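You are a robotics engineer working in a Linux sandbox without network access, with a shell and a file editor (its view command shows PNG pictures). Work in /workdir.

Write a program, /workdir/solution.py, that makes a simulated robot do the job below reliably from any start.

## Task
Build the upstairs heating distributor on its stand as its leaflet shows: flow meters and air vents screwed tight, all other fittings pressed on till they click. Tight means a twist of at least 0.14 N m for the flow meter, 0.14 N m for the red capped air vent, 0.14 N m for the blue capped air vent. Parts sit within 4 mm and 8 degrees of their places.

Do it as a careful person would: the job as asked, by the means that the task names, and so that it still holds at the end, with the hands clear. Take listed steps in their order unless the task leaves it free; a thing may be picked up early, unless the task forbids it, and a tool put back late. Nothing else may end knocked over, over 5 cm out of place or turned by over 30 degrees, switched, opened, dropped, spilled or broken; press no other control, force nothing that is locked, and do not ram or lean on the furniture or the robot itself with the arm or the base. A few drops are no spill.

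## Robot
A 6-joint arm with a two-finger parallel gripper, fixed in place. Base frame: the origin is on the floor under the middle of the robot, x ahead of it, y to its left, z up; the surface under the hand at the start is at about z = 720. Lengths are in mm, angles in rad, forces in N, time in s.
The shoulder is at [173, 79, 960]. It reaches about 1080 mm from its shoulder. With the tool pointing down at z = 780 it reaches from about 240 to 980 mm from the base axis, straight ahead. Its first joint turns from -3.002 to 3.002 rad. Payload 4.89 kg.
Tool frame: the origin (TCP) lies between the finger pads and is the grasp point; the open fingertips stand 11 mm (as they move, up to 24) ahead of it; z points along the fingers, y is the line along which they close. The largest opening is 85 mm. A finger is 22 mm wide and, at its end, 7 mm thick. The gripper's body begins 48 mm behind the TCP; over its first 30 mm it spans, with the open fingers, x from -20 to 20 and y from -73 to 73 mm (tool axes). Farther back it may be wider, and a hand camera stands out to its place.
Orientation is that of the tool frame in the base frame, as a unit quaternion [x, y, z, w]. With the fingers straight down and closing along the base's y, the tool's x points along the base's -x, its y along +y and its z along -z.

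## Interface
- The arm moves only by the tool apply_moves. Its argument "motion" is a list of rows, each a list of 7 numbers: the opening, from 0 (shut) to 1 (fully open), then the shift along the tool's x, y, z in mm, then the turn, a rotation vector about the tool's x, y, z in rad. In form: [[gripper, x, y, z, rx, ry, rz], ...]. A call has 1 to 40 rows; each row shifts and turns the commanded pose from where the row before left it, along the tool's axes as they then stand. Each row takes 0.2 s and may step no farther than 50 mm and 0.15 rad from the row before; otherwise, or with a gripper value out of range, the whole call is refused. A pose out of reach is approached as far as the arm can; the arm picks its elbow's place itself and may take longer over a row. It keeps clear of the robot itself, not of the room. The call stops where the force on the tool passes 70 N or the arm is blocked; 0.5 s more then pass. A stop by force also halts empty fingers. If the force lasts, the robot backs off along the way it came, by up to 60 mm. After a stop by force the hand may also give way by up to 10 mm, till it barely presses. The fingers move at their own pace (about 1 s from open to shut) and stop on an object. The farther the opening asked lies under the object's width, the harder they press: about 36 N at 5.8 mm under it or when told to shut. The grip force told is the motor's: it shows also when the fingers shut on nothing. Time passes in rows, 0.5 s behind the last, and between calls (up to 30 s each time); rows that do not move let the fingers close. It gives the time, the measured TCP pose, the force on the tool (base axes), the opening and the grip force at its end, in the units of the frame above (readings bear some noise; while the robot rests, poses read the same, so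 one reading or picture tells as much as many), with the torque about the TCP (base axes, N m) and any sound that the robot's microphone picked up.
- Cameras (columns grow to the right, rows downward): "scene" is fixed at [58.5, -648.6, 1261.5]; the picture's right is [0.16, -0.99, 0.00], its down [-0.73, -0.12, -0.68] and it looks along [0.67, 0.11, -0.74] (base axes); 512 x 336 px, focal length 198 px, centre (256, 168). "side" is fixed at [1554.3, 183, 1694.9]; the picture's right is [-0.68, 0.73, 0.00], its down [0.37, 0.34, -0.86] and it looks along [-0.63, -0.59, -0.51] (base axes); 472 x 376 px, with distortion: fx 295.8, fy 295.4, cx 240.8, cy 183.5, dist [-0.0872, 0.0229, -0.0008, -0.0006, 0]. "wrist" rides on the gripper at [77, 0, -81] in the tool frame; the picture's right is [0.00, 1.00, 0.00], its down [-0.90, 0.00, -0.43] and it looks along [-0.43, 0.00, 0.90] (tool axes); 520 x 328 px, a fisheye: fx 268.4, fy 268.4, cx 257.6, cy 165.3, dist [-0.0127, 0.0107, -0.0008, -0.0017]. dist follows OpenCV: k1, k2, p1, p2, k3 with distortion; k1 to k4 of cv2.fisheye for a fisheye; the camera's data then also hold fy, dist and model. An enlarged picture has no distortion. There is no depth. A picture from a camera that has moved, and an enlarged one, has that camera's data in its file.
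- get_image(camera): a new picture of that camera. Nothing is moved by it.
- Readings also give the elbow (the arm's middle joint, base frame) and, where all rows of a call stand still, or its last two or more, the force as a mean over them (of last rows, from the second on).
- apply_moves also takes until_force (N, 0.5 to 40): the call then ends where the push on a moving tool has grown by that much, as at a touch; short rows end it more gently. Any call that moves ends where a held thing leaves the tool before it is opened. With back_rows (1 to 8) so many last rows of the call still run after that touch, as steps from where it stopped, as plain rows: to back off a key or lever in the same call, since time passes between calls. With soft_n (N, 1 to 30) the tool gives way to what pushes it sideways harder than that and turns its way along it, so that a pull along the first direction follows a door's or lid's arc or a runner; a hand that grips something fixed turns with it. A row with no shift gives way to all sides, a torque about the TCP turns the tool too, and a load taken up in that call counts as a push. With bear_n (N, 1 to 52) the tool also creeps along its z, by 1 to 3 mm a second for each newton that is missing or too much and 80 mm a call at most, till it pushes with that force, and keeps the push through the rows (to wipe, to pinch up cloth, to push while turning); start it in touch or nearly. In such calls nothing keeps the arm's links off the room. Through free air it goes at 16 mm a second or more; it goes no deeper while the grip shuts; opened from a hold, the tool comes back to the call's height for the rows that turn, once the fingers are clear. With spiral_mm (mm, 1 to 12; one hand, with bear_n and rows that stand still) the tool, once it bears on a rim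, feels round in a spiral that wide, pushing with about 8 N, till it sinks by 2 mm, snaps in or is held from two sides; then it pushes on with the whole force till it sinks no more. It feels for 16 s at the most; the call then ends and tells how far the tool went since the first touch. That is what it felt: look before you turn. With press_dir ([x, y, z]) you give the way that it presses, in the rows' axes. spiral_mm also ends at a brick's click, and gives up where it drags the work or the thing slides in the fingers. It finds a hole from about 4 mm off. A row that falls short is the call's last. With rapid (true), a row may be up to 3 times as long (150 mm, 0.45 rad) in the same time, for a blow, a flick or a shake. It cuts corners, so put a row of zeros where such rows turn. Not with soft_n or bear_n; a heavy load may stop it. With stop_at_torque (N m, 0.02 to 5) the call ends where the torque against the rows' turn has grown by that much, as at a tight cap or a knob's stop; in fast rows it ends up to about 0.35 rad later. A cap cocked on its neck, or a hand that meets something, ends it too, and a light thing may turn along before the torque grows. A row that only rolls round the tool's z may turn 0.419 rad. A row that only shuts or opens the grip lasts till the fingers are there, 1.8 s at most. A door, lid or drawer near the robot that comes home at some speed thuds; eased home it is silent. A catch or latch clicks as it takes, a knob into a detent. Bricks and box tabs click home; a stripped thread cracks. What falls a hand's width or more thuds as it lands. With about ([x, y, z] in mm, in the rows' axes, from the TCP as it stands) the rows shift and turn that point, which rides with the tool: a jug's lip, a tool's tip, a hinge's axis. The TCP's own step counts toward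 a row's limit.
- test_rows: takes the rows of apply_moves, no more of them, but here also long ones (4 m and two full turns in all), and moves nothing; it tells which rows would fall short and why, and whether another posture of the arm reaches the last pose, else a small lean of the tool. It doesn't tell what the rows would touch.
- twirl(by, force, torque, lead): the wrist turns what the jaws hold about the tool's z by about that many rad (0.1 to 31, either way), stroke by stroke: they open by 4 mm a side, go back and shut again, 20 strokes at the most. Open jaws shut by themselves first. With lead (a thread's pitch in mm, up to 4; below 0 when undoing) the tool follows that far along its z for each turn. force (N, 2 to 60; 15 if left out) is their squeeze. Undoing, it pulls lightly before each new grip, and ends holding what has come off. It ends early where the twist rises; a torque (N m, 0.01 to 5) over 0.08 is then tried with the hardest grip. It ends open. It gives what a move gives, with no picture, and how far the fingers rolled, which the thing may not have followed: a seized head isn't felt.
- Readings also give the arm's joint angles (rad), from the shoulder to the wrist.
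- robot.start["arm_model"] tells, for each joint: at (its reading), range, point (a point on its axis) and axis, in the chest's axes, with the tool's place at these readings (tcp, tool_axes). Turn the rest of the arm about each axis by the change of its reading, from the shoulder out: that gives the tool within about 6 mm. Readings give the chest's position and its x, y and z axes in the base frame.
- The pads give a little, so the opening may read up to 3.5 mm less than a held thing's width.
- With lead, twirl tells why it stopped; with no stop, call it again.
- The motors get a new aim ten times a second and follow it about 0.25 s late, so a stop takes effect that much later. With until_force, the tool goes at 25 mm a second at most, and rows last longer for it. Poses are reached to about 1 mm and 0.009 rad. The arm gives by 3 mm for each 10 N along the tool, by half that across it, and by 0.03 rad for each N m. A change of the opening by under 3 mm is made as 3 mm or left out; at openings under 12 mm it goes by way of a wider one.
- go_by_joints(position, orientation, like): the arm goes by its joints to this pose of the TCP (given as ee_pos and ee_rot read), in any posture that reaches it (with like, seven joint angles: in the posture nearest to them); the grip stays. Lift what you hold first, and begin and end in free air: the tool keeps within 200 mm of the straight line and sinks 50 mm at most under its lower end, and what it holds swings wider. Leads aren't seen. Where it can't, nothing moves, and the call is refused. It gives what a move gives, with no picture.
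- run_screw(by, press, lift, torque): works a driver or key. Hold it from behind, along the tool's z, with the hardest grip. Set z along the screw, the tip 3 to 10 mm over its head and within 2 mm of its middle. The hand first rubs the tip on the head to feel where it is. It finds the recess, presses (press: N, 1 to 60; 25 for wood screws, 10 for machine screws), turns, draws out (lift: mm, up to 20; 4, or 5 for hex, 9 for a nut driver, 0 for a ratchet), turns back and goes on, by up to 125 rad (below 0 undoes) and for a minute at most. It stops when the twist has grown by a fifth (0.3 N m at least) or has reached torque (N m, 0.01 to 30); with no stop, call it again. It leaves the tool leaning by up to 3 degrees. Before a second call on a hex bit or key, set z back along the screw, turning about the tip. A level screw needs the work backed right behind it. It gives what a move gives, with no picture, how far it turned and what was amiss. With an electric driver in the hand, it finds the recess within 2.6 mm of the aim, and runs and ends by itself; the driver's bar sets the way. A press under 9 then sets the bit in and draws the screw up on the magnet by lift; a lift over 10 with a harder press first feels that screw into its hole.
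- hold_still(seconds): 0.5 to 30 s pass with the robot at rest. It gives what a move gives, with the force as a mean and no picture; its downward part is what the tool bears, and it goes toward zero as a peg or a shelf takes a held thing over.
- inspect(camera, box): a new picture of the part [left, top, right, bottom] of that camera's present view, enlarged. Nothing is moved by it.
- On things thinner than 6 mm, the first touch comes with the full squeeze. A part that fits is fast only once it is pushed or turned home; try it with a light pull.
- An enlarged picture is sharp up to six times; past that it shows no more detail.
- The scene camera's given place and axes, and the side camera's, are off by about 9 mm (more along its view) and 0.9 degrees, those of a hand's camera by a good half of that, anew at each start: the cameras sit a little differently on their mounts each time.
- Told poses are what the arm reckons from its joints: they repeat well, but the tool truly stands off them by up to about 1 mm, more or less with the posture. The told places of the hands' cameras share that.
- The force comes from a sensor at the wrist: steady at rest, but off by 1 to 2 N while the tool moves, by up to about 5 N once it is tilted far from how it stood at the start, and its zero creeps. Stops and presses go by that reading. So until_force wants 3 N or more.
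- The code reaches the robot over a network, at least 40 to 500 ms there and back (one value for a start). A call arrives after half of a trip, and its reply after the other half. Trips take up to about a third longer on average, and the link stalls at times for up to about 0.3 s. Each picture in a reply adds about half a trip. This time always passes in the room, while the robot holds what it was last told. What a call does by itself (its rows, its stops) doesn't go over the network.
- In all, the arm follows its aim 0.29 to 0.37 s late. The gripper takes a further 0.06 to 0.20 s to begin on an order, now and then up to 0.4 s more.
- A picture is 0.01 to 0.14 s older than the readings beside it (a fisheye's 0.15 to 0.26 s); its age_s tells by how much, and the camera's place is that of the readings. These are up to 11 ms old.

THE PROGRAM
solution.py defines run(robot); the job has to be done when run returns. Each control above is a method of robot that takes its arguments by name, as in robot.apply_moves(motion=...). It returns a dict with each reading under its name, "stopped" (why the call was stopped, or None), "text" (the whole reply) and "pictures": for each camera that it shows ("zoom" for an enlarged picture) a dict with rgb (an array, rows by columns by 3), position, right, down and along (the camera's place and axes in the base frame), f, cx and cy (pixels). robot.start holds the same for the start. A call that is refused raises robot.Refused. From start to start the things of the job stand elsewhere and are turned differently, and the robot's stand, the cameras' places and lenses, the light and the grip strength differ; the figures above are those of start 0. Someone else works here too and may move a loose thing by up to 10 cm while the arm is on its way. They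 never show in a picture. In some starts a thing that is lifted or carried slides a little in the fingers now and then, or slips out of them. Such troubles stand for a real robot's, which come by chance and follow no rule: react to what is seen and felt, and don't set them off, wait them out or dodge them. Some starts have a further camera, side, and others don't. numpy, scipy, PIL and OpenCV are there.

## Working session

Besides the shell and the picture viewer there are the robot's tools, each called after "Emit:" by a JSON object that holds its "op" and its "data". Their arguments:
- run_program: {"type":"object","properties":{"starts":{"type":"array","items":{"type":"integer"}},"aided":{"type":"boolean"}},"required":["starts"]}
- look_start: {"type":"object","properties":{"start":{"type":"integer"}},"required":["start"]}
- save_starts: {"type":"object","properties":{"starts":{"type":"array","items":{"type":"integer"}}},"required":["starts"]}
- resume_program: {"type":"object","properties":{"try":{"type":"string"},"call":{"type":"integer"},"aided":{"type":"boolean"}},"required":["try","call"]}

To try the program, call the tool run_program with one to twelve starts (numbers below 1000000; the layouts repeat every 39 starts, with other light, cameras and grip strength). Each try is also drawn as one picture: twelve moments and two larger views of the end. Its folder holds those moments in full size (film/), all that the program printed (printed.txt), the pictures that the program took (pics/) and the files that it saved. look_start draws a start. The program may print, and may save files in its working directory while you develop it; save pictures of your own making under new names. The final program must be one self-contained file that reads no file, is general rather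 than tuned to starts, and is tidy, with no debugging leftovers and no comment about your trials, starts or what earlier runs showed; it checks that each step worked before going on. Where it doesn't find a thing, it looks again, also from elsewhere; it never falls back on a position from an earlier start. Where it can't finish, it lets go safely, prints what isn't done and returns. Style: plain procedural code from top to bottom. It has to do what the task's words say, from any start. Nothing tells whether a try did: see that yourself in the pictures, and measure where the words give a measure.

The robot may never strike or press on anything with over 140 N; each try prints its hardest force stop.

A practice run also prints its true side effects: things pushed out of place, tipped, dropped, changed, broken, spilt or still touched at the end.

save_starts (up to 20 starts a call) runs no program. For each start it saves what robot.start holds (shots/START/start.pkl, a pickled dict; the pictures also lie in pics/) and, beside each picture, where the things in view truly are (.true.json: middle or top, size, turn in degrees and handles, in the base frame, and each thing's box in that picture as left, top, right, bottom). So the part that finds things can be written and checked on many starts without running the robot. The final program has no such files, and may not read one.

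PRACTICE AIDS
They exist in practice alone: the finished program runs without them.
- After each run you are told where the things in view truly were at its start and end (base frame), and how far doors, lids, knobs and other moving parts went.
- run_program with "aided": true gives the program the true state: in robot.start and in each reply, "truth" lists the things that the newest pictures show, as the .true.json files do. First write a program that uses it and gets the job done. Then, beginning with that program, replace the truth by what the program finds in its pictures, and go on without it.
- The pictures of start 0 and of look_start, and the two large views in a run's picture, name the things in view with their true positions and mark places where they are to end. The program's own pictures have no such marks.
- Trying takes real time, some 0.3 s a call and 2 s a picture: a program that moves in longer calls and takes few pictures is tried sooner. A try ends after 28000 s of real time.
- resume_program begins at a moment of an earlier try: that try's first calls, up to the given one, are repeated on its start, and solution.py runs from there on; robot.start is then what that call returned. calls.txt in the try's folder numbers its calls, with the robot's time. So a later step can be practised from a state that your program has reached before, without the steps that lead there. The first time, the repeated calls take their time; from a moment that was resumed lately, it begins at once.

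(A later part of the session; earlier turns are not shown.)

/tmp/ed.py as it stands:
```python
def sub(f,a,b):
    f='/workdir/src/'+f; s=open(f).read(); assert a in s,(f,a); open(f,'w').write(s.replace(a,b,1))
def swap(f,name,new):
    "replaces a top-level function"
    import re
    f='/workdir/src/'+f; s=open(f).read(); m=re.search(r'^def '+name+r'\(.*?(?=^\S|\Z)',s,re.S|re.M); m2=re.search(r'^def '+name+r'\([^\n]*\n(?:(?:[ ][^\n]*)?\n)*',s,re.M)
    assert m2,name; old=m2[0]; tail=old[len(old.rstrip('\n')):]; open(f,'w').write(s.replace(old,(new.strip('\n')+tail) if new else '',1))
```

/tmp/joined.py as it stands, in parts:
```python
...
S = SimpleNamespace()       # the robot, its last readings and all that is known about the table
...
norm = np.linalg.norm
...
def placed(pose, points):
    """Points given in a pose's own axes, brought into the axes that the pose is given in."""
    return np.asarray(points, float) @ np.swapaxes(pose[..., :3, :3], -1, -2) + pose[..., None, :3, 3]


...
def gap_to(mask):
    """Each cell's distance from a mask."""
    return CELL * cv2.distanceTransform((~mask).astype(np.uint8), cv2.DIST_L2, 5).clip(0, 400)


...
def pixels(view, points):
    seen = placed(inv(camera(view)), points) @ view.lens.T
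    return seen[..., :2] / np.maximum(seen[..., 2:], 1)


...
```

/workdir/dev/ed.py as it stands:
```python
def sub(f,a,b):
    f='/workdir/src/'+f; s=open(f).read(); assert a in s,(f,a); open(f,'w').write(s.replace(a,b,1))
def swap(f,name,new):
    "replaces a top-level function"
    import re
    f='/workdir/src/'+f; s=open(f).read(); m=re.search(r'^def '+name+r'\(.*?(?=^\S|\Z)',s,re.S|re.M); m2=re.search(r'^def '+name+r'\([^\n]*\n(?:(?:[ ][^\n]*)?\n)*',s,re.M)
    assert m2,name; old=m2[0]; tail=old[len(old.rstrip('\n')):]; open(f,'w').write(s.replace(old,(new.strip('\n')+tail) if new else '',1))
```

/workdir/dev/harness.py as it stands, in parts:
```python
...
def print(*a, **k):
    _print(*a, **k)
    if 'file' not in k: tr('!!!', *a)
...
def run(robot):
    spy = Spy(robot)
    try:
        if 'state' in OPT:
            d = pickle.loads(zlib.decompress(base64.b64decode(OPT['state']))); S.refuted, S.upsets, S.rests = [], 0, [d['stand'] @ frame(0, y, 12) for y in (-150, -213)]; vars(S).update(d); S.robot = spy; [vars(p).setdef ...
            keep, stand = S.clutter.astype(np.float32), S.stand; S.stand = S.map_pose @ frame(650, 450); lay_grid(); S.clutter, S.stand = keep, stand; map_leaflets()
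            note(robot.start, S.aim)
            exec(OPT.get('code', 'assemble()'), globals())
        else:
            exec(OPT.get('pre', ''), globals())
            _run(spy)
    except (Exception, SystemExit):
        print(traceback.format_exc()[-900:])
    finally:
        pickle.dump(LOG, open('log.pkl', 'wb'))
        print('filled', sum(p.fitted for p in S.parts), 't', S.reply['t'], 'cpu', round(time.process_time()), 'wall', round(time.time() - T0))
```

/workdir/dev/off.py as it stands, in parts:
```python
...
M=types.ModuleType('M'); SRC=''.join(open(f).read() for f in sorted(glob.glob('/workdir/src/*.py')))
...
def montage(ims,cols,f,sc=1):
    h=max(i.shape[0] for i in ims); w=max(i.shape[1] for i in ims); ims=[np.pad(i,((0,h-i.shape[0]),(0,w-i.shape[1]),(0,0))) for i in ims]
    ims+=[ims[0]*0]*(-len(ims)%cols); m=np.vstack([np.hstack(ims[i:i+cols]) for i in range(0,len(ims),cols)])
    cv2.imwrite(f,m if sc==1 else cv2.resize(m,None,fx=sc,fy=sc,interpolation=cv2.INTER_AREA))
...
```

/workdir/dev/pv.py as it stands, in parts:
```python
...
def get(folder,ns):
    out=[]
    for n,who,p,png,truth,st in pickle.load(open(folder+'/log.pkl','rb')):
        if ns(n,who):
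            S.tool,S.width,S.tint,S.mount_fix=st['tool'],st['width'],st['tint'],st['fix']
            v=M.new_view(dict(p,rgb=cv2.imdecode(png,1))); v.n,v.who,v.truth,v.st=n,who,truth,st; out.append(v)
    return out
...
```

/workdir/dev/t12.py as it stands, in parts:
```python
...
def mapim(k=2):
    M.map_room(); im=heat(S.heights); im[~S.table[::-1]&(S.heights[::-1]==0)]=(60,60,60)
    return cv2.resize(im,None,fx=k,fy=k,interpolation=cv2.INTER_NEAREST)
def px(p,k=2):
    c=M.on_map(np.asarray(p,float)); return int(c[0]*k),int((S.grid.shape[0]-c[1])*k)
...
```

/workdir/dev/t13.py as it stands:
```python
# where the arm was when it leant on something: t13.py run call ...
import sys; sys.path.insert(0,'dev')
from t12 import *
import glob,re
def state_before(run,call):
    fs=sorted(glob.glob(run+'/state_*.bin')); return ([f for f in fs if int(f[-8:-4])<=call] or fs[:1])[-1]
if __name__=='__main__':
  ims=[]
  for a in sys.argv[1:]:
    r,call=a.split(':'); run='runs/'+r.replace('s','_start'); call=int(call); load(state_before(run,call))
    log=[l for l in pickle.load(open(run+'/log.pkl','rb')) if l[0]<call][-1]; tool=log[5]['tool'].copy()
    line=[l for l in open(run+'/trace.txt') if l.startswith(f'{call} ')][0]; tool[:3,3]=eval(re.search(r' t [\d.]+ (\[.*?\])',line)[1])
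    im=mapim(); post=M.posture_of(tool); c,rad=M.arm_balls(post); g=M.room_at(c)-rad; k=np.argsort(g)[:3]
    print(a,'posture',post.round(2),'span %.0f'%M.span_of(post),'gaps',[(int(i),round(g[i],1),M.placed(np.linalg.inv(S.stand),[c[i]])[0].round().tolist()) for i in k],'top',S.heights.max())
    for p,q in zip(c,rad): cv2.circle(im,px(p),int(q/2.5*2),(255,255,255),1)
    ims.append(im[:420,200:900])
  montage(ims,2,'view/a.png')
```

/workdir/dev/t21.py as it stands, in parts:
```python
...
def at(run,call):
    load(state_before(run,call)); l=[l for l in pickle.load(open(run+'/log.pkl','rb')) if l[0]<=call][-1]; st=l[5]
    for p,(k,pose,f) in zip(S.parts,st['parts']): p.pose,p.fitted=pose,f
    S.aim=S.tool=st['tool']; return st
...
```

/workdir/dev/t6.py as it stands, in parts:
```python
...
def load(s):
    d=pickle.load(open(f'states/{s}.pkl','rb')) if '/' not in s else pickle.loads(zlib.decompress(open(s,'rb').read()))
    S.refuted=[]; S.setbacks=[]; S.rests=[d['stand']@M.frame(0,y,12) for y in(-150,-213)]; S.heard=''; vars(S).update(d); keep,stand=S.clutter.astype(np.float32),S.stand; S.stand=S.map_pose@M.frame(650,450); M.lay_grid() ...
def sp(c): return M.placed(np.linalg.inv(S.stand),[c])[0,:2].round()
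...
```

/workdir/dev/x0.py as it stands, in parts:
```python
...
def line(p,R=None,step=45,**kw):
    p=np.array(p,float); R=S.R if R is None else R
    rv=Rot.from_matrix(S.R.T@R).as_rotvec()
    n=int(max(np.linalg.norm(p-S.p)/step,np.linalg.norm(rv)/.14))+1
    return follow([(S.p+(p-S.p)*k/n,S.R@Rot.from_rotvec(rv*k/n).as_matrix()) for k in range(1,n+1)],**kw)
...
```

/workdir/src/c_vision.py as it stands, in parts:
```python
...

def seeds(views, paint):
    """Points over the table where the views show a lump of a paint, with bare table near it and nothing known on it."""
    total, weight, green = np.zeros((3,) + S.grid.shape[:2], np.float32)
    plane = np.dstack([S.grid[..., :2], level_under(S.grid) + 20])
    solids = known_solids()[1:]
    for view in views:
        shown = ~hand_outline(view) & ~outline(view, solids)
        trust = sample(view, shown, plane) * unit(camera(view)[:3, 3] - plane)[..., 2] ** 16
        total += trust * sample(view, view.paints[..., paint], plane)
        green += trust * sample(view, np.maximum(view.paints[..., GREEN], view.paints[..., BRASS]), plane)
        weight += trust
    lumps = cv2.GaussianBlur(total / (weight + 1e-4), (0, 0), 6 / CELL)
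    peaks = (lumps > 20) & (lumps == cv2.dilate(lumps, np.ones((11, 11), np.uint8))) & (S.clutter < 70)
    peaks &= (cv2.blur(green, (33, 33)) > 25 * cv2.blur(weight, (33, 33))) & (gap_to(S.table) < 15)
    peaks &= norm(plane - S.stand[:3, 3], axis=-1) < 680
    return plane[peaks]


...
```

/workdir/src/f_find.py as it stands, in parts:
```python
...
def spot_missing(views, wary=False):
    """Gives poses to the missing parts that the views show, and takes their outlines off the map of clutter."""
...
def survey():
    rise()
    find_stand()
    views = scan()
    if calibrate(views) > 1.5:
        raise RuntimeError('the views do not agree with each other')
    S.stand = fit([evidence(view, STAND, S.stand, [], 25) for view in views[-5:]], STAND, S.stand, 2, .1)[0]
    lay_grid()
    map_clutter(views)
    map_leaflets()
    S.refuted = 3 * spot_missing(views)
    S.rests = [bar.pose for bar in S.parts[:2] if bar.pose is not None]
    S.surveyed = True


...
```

View /workdir/view/a.png

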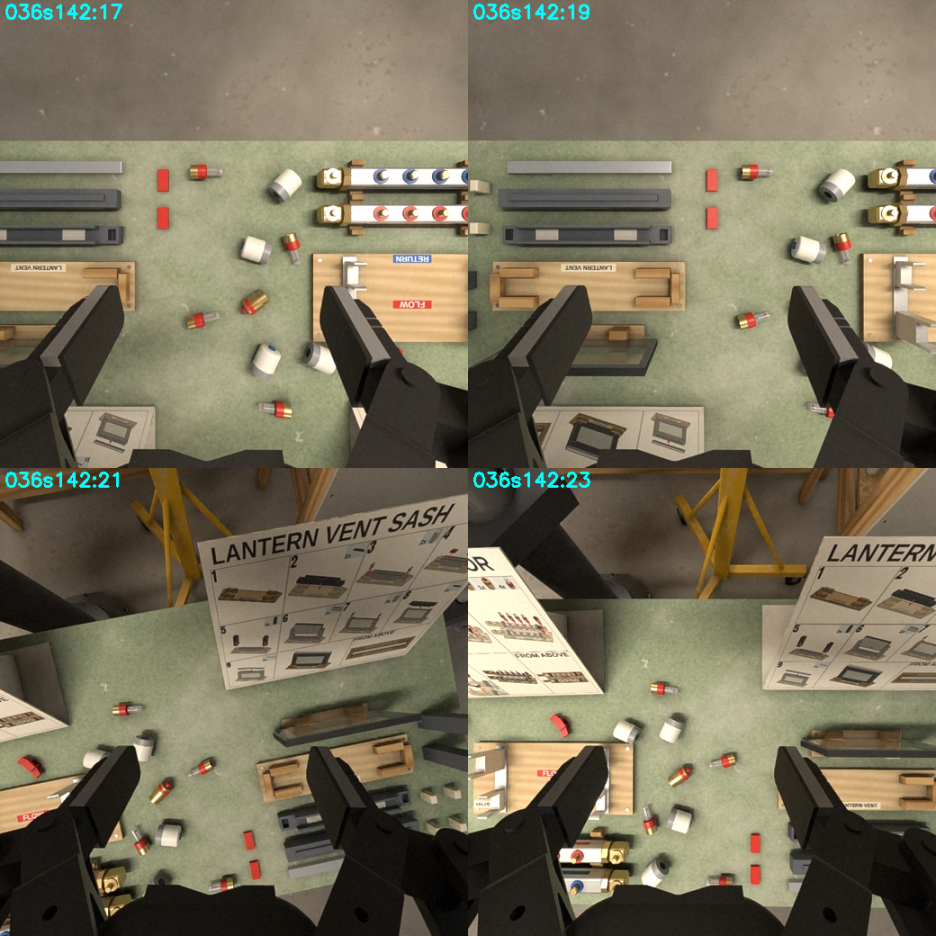

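```bash
cd /workdir; ls states | tr '\n' ' '; cat > dev/t31.py <<'E'
import sys; sys.path.insert(0,'dev')
from pv import *
import glob
ims=[]
for run in sorted(glob.glob('runs/03[016]_start*')):
    try: L=pickle.load(open(run+'/log.pkl','rb'))
    except Exception: continue
    L=[l for l in L if 'scan' in l[1]]
    if len(L)<9: continue
    im=cv2.imdecode(L[7][3],1)[...,::-1].copy(); im=cv2.resize(im,(330,286)); cv2.putText(im,run[5:],(5,20),0,.6,(255,255,0),2); ims.append(im)
montage(ims[:24],6,'view/a.png'); print(len(ims))
E
python dev/t31.py
```

```text
0.pkl 1.pkl 10.pkl 11.pkl 12.pkl 13.pkl 14.pkl 15.pkl 16.pkl 17.pkl 18.pkl 19.pkl 2.pkl 20.pkl 21.pkl 22.pkl 23.pkl 24.pkl 25.pkl 26.pkl 27.pkl 28.pkl 29.pkl 3.pkl 30.pkl 31.pkl 32.pkl 33.pkl 34.pkl 35.pkl 36.pkl 37.pkl 38.pkl 4.pkl 5.pkl 6.pkl 8.pkl 9.pkl D0.pkl D1.pkl D10.pkl D11.pkl D12.pkl D13.pkl D14.pkl D15.pkl D16.pkl D17.pkl D18.pkl D19.pkl D2.pkl D20.pkl D21.pkl D22.pkl D23.pkl D24.pkl D25.pkl D26.pkl D27.pkl D28.pkl D29.pkl D3.pkl D30.pkl D31.pkl D32.pkl D33.pkl D34.pkl D35.pkl D36.pkl D37.pkl D38.pkl D4.pkl D5.pkl D6.pkl D8.pkl D9.pkl 36
```

View /workdir/view/a.png

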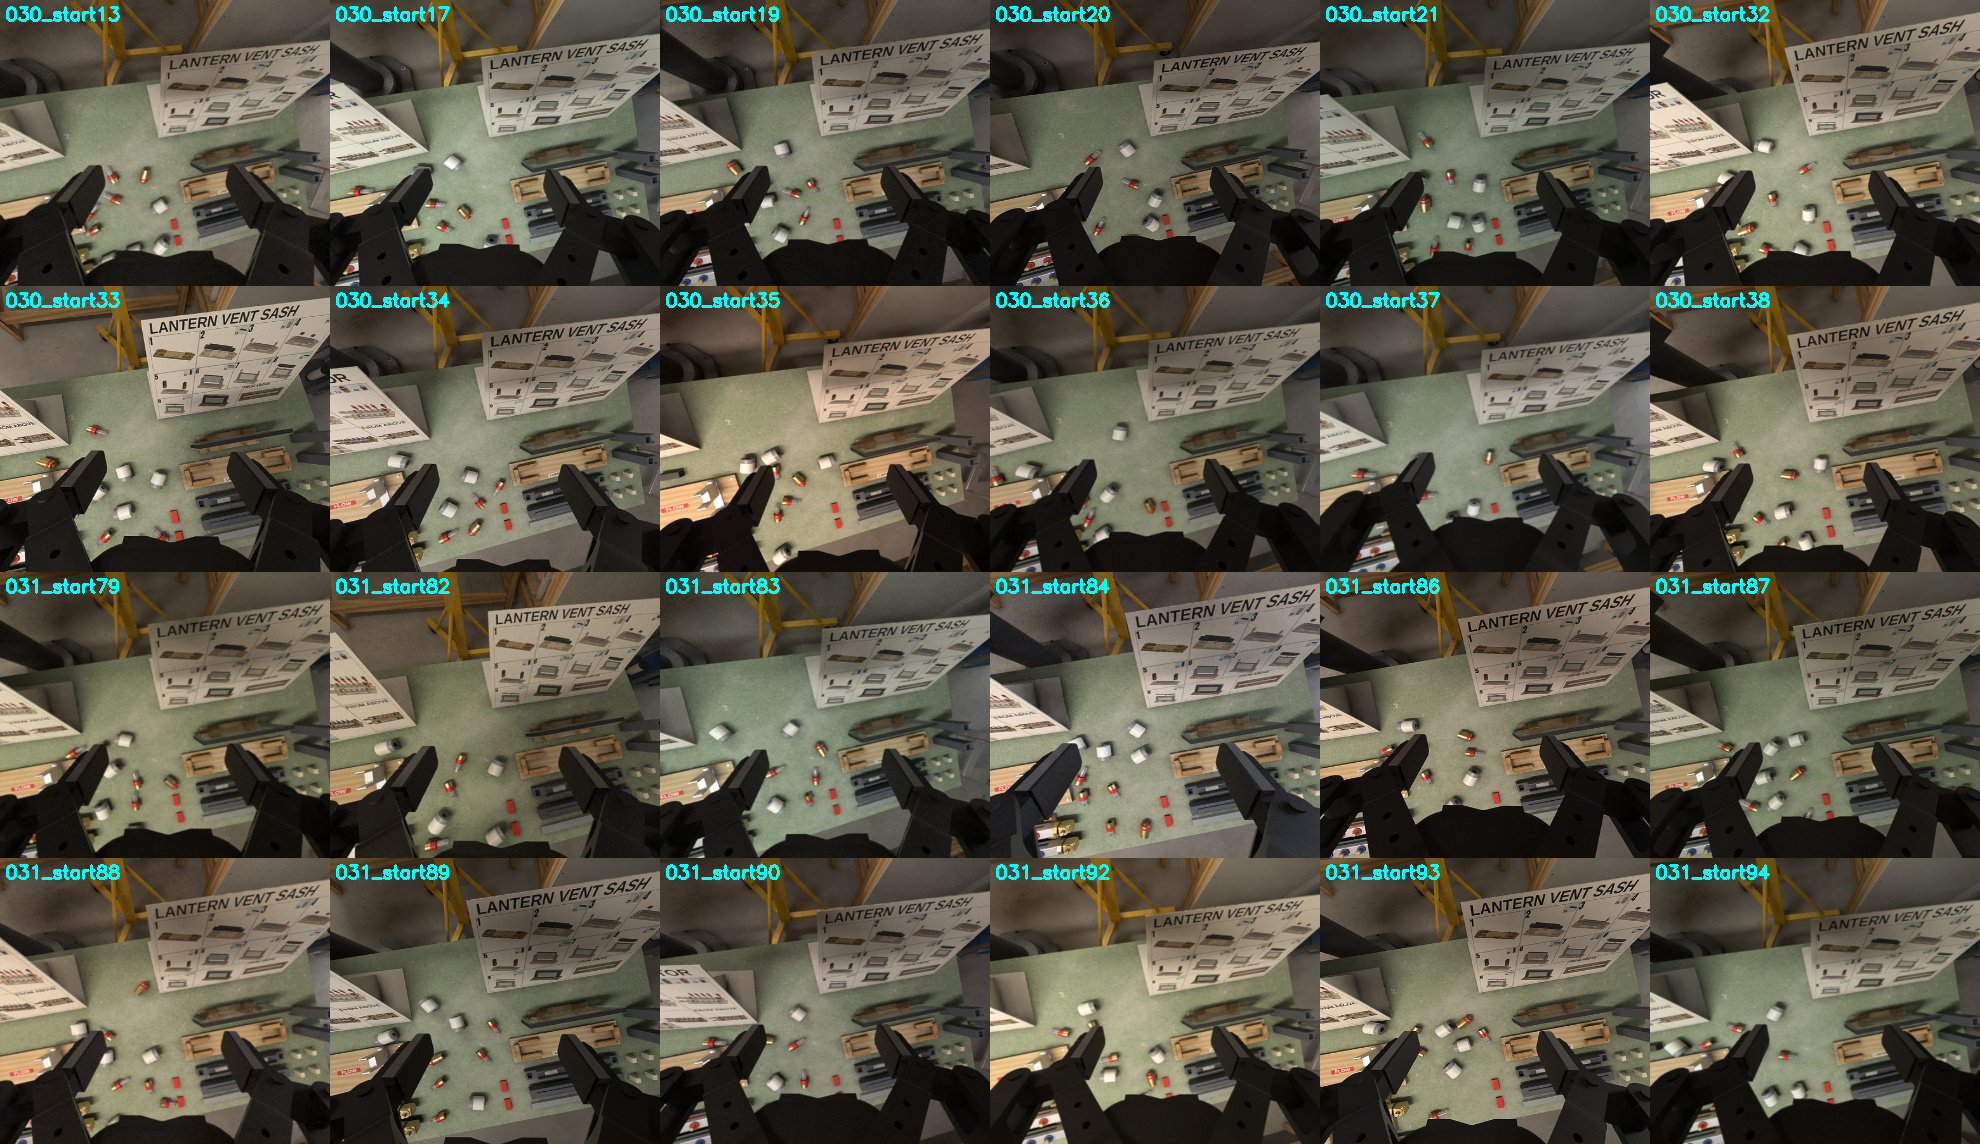

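```bash
cd /workdir; cat > dev/t32.py <<'E'
import sys; sys.path.insert(0,'dev')
from t21 import *
from pv import restore
run='runs/036_start142'; at(run,60); ims=[]; fix=S.mount_fix.copy(); stand=S.stand.copy()
for v in get(run,lambda n,w:n in (19,21,23)):
    S.mount_fix=fix; im=v.rgb[...,::-1].copy()
    for h,c in ((0,(0,255,255)),(140,(0,0,255))):
        for x in (500,550,600,700):
            p=M.pixels(v,M.placed(stand,[(x,65,h)]))[0]; cv2.circle(im,tuple(int(a) for a in p),2,c,-1)
    c=M.pixels(v,M.placed(stand,[(580,65,60)]))[0].astype(int); im=np.pad(im,((200,200),(200,200),(0,0)))[c[1]+110:c[1]+290,c[0]+60:c[0]+340]
    ims.append(cv2.resize(im,None,fx=3,fy=3,interpolation=cv2.INTER_CUBIC))
montage(ims,2,'view/a.png')
E
python dev/t32.py
```

```text
(no output)
```

View /workdir/view/a.png

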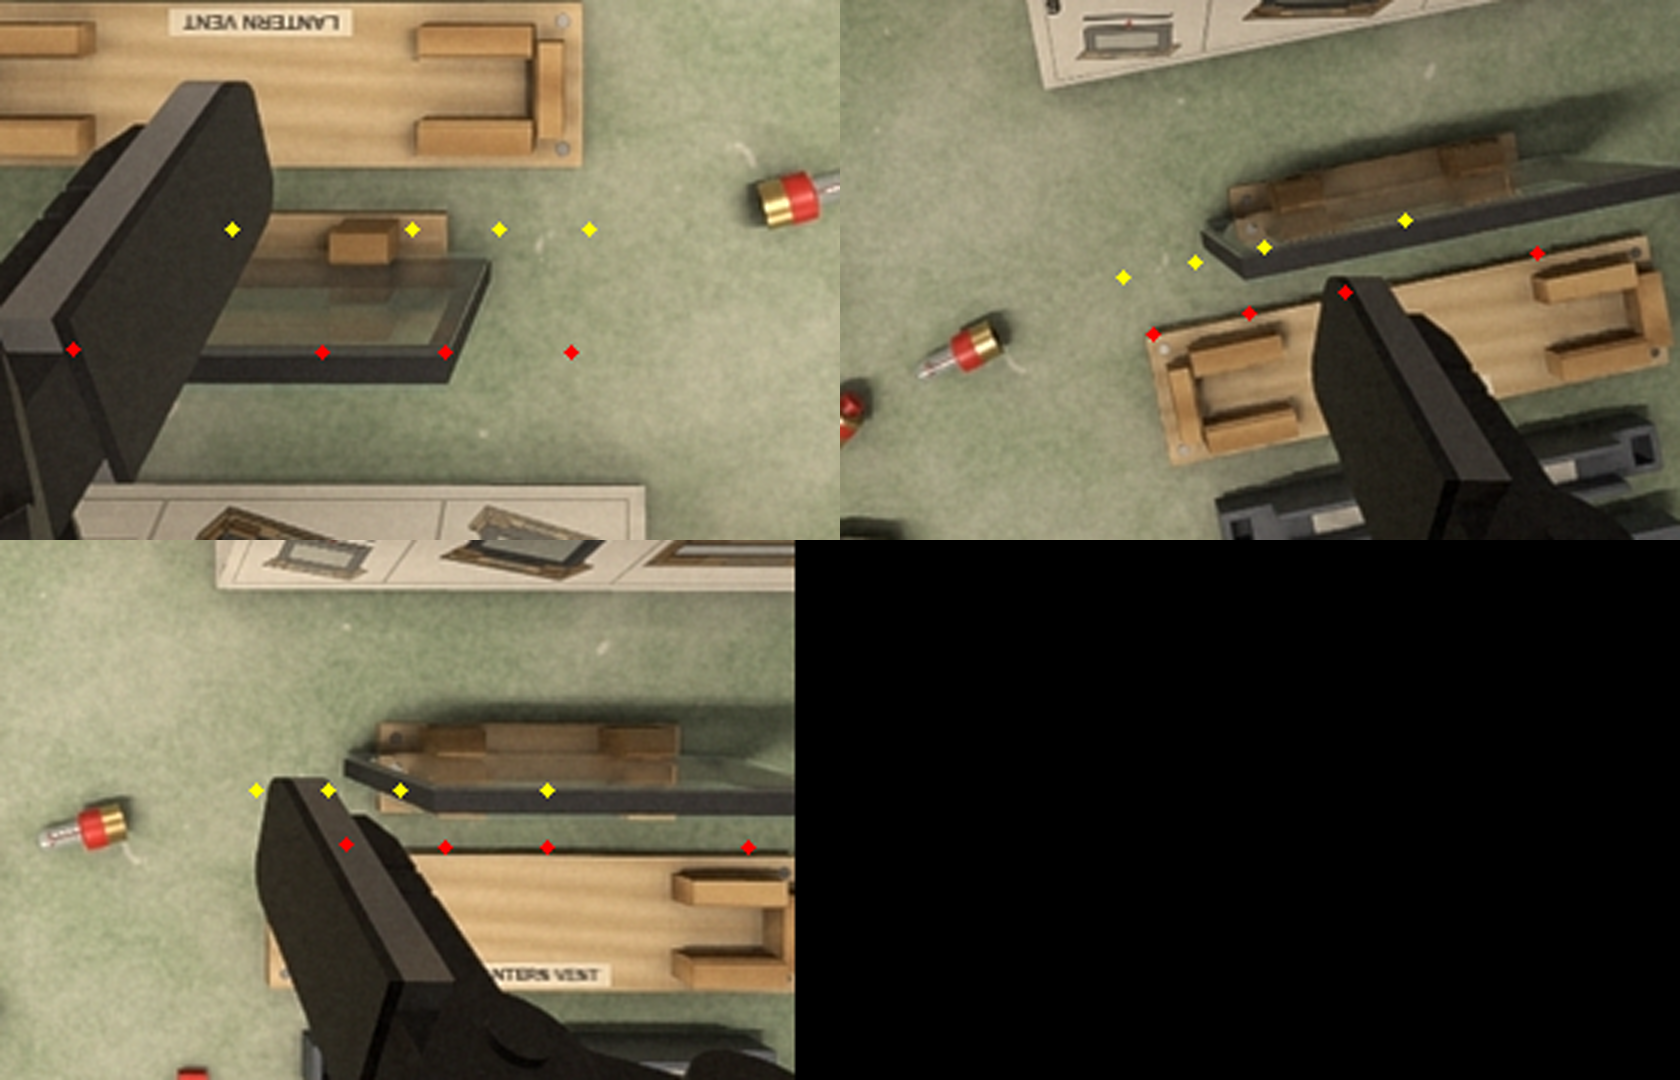

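```bash
cd /workdir; cat > /tmp/e.py <<'E'
import sys; sys.path.insert(0,'dev')
from ed import *
sub('c_vision.py','''def seeds(views, paint):''','''def map_other_work():
    """Glass and thin things escape the stereo views, so the inside of a crowded area off the stand counts as tall."""
    foreign = (S.clutter > 0) & S.table & (norm(S.grid - S.stand[:3, 3], axis=-1) > 480)
    inside = gap_to(gap_to(foreign) > 100) > 130
    S.clutter[inside], S.bare[inside] = S.clutter[inside].clip(145), False


def seeds(views, paint):''')
sub('f_find.py','''    S.refuted = 3 * spot_missing(views)
''','''    S.refuted = 3 * spot_missing(views)
    map_other_work()
''')
E
python /tmp/e.py; cat > dev/t33.py <<'E'
import sys; sys.path.insert(0,'dev')
from t12 import *
ims=[]
for s in range(39):
    if s==7: continue
    load(str(s)); M.map_other_work(); im=mapim(1)
    cv2.line(im,px(M.placed(S.stand,[(560,84,0)])[0],1),px(M.placed(S.stand,[(860,84,0)])[0],1),(255,255,255),1)
    im=im[30:330,330:].copy(); cv2.putText(im,str(s),(5,20),0,.6,(255,255,255),2); ims.append(im)
montage(ims,8,'view/a.png')
E
python dev/t33.py
```

```text
(no output)
```

View /workdir/view/a.png

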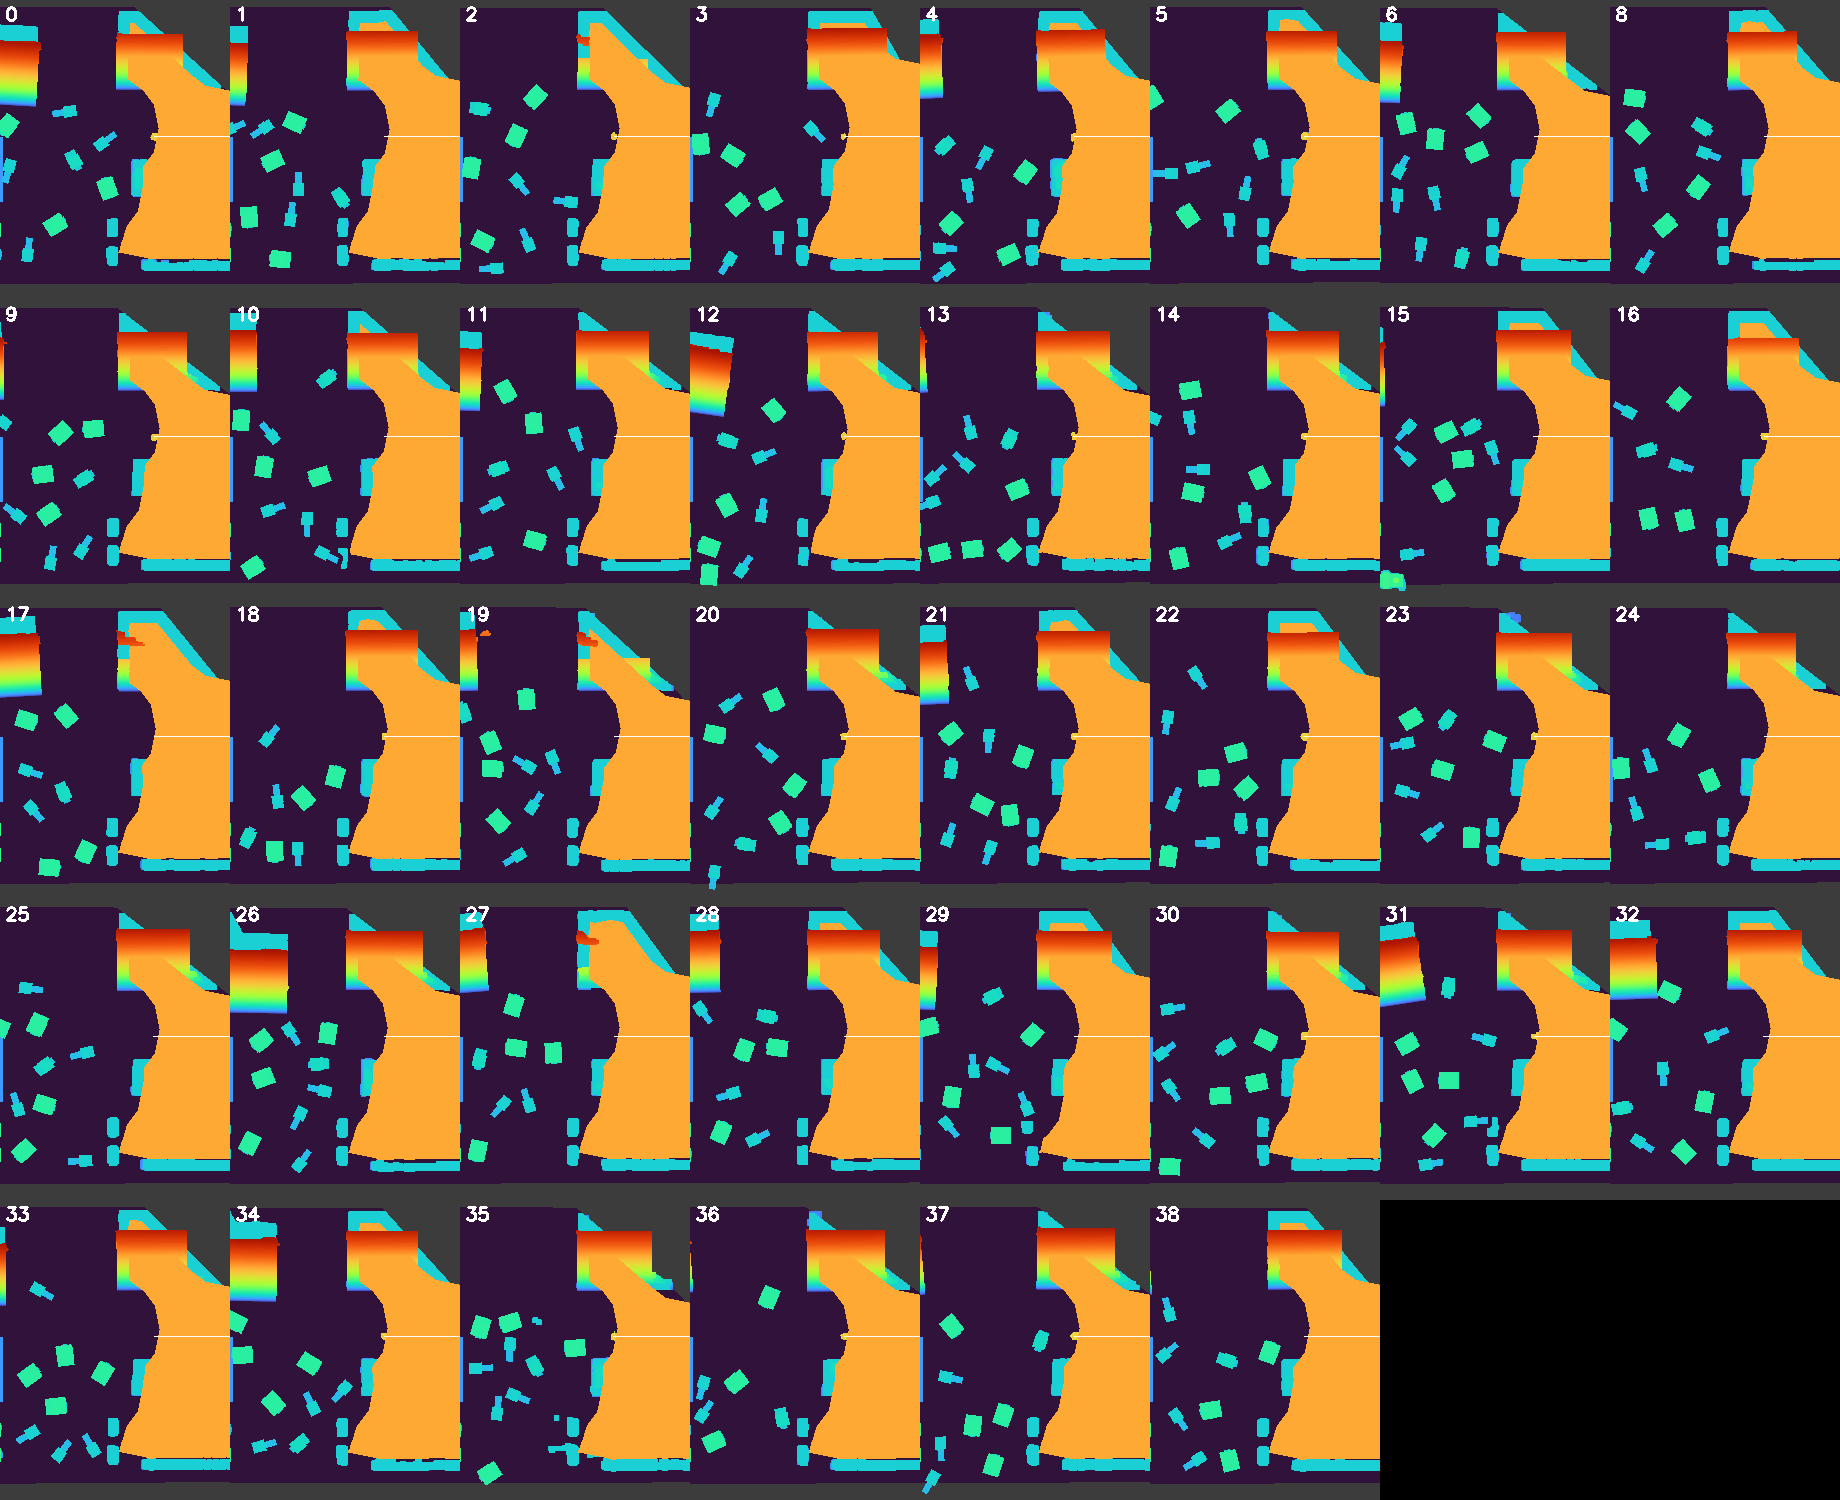

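```bash
cd /workdir; cat > /tmp/e.py <<'E'
import sys; sys.path.insert(0,'dev')
from ed import *
sub('c_vision.py','''axis=-1) > 480)
    inside = gap_to(gap_to(foreign) > 100) > 130''','''axis=-1) > 530)
    inside = gap_to(gap_to(foreign) > 200) > 208''')
sub('c_vision.py','''so the inside of a crowded area off the stand counts as tall''','''so a crowded area far from the stand counts as tall''')
E
python /tmp/e.py; sed -i 's/im=im\[30:330,330:\].copy()/im=im[30:330,::1].copy() if s%6==0 else None\n    if im is None: continue\n    pass/; s/montage(ims,8/montage(ims,3/' dev/t33.py; python dev/t33.py
```

```text
(no output)
```

View /workdir/view/a.png

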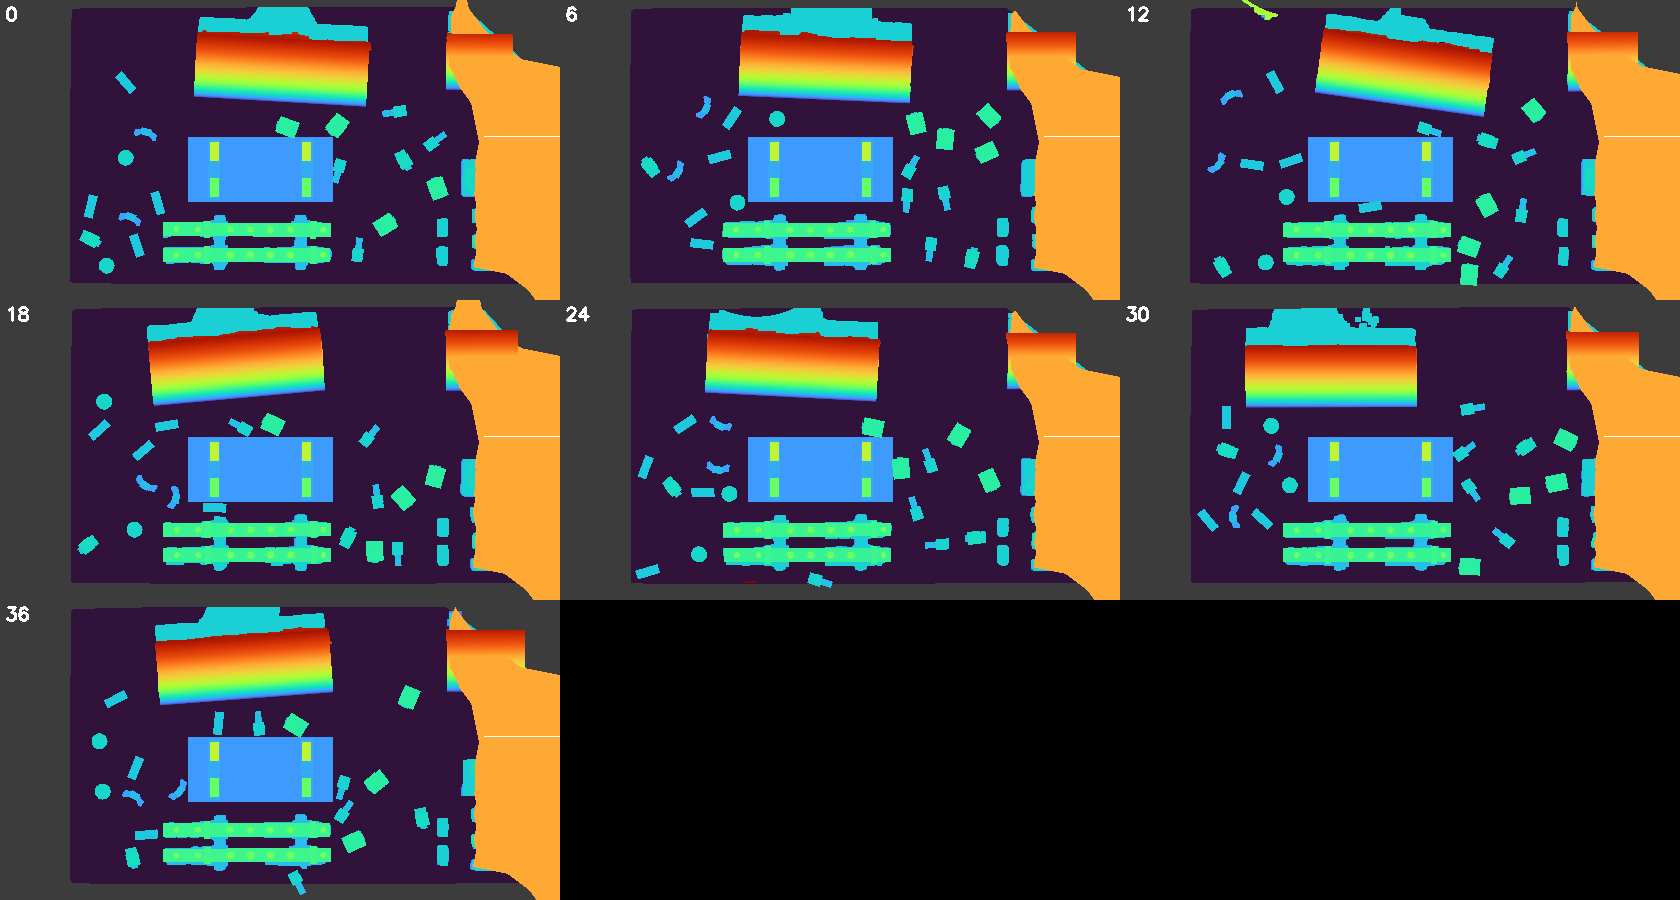

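```bash
cd /workdir; sed -i 's/M.map_leaflets(); \[vars/M.map_leaflets(); M.map_other_work(); [vars/' dev/t6.py; sed -i 's/keep, stand; map_leaflets()/keep, stand; map_leaflets(); map_other_work()/' dev/harness.py; cat dev/t10.py; (python dev/t10.py $(seq 0 6) $(seq 8 38) > /tmp/rake.txt 2>&1 &) ; python dev/tv.py runs/036_start137 60 130 | cut -c1-250 | head -30; cat dev/t26.py dev/t28.py
```

```text
import sys; sys.path.insert(0,'dev')
from t12 import *
def fake_move(p,seat,m):
    m=M.plan(p,seat)
    if not m: print(f'\n  NO MOVE {p.kind}',end=''); return False
    print(f'\n  move {p.kind} {sp(M.middle(p))} -> {sp(m.goal[:3,3])} c{m.cost:.0f} w{m.grasp.width}',end=''); p.pose=m.goal; return True
def fake_take(m,v): S.held,S.hold=m.part,np.linalg.inv(m.grasp.held); print(f'\n  take sw{m.grasp.swing/M.DEG:.0f} c{m.cost:.1f}',end='')
def fake_rake(p,k):
    print(f'\n  rake {p.kind} {sp(M.middle(p))} r{M.distance_out(M.middle(p)):.0f} c{k.cost:.1f}',end='')
    k.end=M.middle(p)+k.way*k.length; print(f' -> {sp(k.end)} {M.distance_out(k.end):.0f}',getattr(k,'info',''),end=''); p.pose=M.frame(*(k.end-M.middle(p)))@p.pose
def fake_lay(b): S.held=None; b.fitted=True
M.move_part,M.take,M.push,M.lay_in=fake_move,fake_take,fake_rake,fake_lay; M.recheck=lambda p,l:True
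for s in sys.argv[1:]:
    load(s); t=time.time(); print(s,end=':'); seat_bars()
    for k in range(14):
        if not any(map(M.lies_far,M.loose_parts())): print(' DONE',end=''); break
        try: M.draw_in()
        except RuntimeError as e: print(' !!',e,end=''); break
    print(' t',round(time.time()-t),flush=True)
 ^0.3 w17.6 ^0.5
= 67 flow bar
  69 flow bar final c1.2 w 32 16 sw0 from [-32.9 -150.9] to [0. 45.] ^0.3 w31.9 ^8.5 ^1.1
  bar True[-0.5 45. 62.] flow bar: [0.2 -0.7 -4.1]
= 85 return bar
  87 return bar final c1.7 w 32 16 sw15 from [-33.6 -213.6] to [0. -45.] ^0.9 w31.9 [94 lay_in/bring/travel LEFT]
  94 !!! Setback: the return bar left the fingers.
  99 !!! search return bar (array([-39. , -276.2, 18.6]), 'return bar: [-1.6 2.8 1.4] yaw 46.0 vs -44 tilt 99 vs 104')
  101 !!! Setback: the fingers find no way to the return bar.
  104 !!! Setback: the fingers find no way to the return bar.
  107 !!! Setback: the fingers find no way to the return bar.
  110 !!! Setback: the fingers find no way to the return bar.
  113 !!! Setback: the fingers find no way to the return bar.
  116 !!! Setback: the fingers find no way to the return bar.
  119 !!! Setback: the fingers find no way to the return bar.
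  122 !!! Setback: the fingers find no way to the return bar.
  125 !!! Setback: the fingers find no way to the return bar.
  128 !!! Setback: the fingers find no way to the return bar.
import sys; sys.path.insert(0,'dev')
from t13 import *
from pv import get,restore
run='runs/031_start83'; load(state_before(run,80)); vs=get(run,lambda n,w:88<n<137); restore(vs[0])
bar=S.parts[1]; bar.pose=None; M.spot_missing(vs[:2],True)
for v in vs[:2]:
    bare = M.bare_table(v, S.grid) & S.table & (S.clutter < 70); S.clutter[bare], S.bare[bare] = 0, True
def show():
    t=time.time(); m=M.plan(bar,M.seat_pose(M.SEATS[1])); print(len(M.grasps_of(bar)),sorted({(g.width,round(g.cost),(bar.pose@g.pose)[2,2].round(2)) for g in M.grasps_of(bar)},key=lambda e:e[1])[:6])
    q=m and np.linalg.inv(S.stand)@m.goal
    print('  ->',m and (round(m.cost,1),m.final,m.grasp.width,q[:3,3].round(),Rot.from_matrix(q[:3,:3]).as_euler('ZYX',degrees=True).round(),(m.goal@m.grasp.held)[2,2].round(2),M.clearance(m.goal@m.grasp.held,41)),round(time.time()-t,1)); return m
show()
for y,z,r in ((-150,28,90),(-150,28,-90),(-213,28,90),(-213,28,-90),(-110,24,-113),(-150,35,113)):
    bar.pose=S.stand@M.frame(0,y,z,roll=np.radians(r))@M.frame(z=-16); print(y,r); m=show()
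    if m and m.goal[2,2]<.7: bar.pose=m.goal; show()
from t12 import mapim,px
M.map_room(bar)
im=np.dstack([S.heights.clip(0,120)*2]*3).astype(np.uint8); im[S.bare&(S.heights==0)]=(60,120,60)
for x,y,c in M.free_spots(bar): cv2.circle(im,tuple(M.on_map(np.array([x,y])).astype(int).tolist()),3,(0,0,255),-1)
cv2.imwrite('view/a.png',cv2.resize(im[::-1],None,fx=2,fy=2,interpolation=cv2.INTER_NEAREST))
import sys; sys.path.insert(0,'dev')
from t13 import *
from pv import get,restore
load(state_before('runs/031_start83',80)); vs=get('runs/033_start83',lambda n,w:n<110 and 'look' in w); bar=S.parts[1]
def clear(v):
    bare = M.bare_table(v, S.grid) & S.table & (S.clutter < 70); S.clutter[bare], S.bare[bare] = 0, True
restore(vs[0]); bar=S.parts[1]
for k in (0,3):
    bar.pose=None
    for v in vs[k:k+2]: clear(v)
    M.spot_missing(vs[k:k+2],True); clear(vs[k+2])
M.map_room(bar); q=np.linalg.inv(S.stand)@bar.pose; print(q[:3,3],Rot.from_matrix(q[:3,:3]).as_euler('ZYX',degrees=True))
for g in M.pinches_for(bar.kind,bar.pose):
    if g.width>32:
        T=bar.pose@g.pose; P=M.posture_of(T); print(g.width,T[2,2].round(2),M.span_of(P).round(),M.within_reach(P),M.off_table(T,53),M.clearance(T,44),M.clearance(T,53),[M.clearance(M.backed_off(T,h),53) for h in (15,35,60)],M.span_of(M.posture_of(M.backed_off(T,60))))
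print([(g.width,round(g.cost)) for g in M.grasps_of(bar)])
```

```bash
cd /workdir; awk '$1>=86 && $1<=104' runs/036_start137/trace.txt | cut -c1-260; python dev/pv.py 036s137:$(grep picture runs/036_start137/trace.txt | awk '$1>=90 && $1<=104 {printf "%s,",$1}' | sed 's/,$//') -o c=3 s=.7
```

```text
86 recheck/look_at/travel 12  t 232.0 [785.7, -529.3, 901.5] F [-0.4, 0.3, -0.3] T [-0.04, -0.05, -0.01] w 85.1
87 recheck/look_at/picture picture 
88 work_on/take/travel 3  t 236.1 [785.9, -553.0, 819.9] F [-1.2, 1.1, 0.5] T [-0.15, -0.13, -0.05] w 48.4
89 work_on/take/picture picture 
90 work_on/take/sweep 1  t 239.3 [786.7, -554.8, 808.9] F [-1.3, 0.6, 0.4] T [-0.09, -0.15, -0.03] w 48.0
91 work_on/take/lower 9 {'until_force': 7} t 242.8 [789.4, -557.4, 759.9] F [-1.6, 1.0, 0.9] T [-0.14, -0.18, -0.04] w 48.0
92 work_on/take/grip 1  t 245.2 [789.0, -557.1, 760.4] F [-1.9, 3.5, 2.9] T [-0.09, 0.16, -0.02] w 31.9
93 work_on/take/back_off 5  t 247.2 [785.5, -554.1, 819.4] F [-1.2, 0.7, -6.8] T [-0.11, -0.1, -0.02] w 31.9
94 lay_in/bring/travel 6  t 249.1 [724.7, -494.0, 857.5] F [-1.3, 0.5, 0.5] T [-0.06, -0.14, -0.02] w 24.4 stopped in row 4: the held thing left the tool; the commanded pose is now the measured one
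95 recover/back_off 5  t 251.2 [722.8, -491.8, 917.8] F [-1.6, 0.2, -0.4] T [-0.02, -0.24, -0.03] w 24.4
96 search/look_at/travel 6  t 253.5 [737.2, -462.7, 1014.2] F [0.8, -0.3, -1.8] T [-0.09, 0.12, -0.09] w 85.1
97 search/look_at/picture picture 
98 search/look_at/travel 12  t 258.4 [720.6, -416.9, 951.6] F [1.2, -0.4, -0.9] T [0.0, 0.17, -0.06] w 85.1
99 search/look_at/picture picture 
100 recheck/look_at/travel 9  t 264.3 [834.6, -540.4, 861.6] F [-0.9, 0.0, -1.3] T [-0.07, -0.15, 0.04] w 85.1
101 recheck/look_at/picture picture 
102 recover/back_off 5  t 267.9 [817.5, -523.2, 916.4] F [-0.1, 0.4, -1.8] T [-0.17, -0.05, -0.01] w 85.1
103 recheck/look_at/travel 3  t 269.9 [825.5, -533.4, 857.0] F [-0.9, 0.2, -2.1] T [-0.18, -0.17, 0.04] w 85.1
104 recheck/look_at/picture picture 
```

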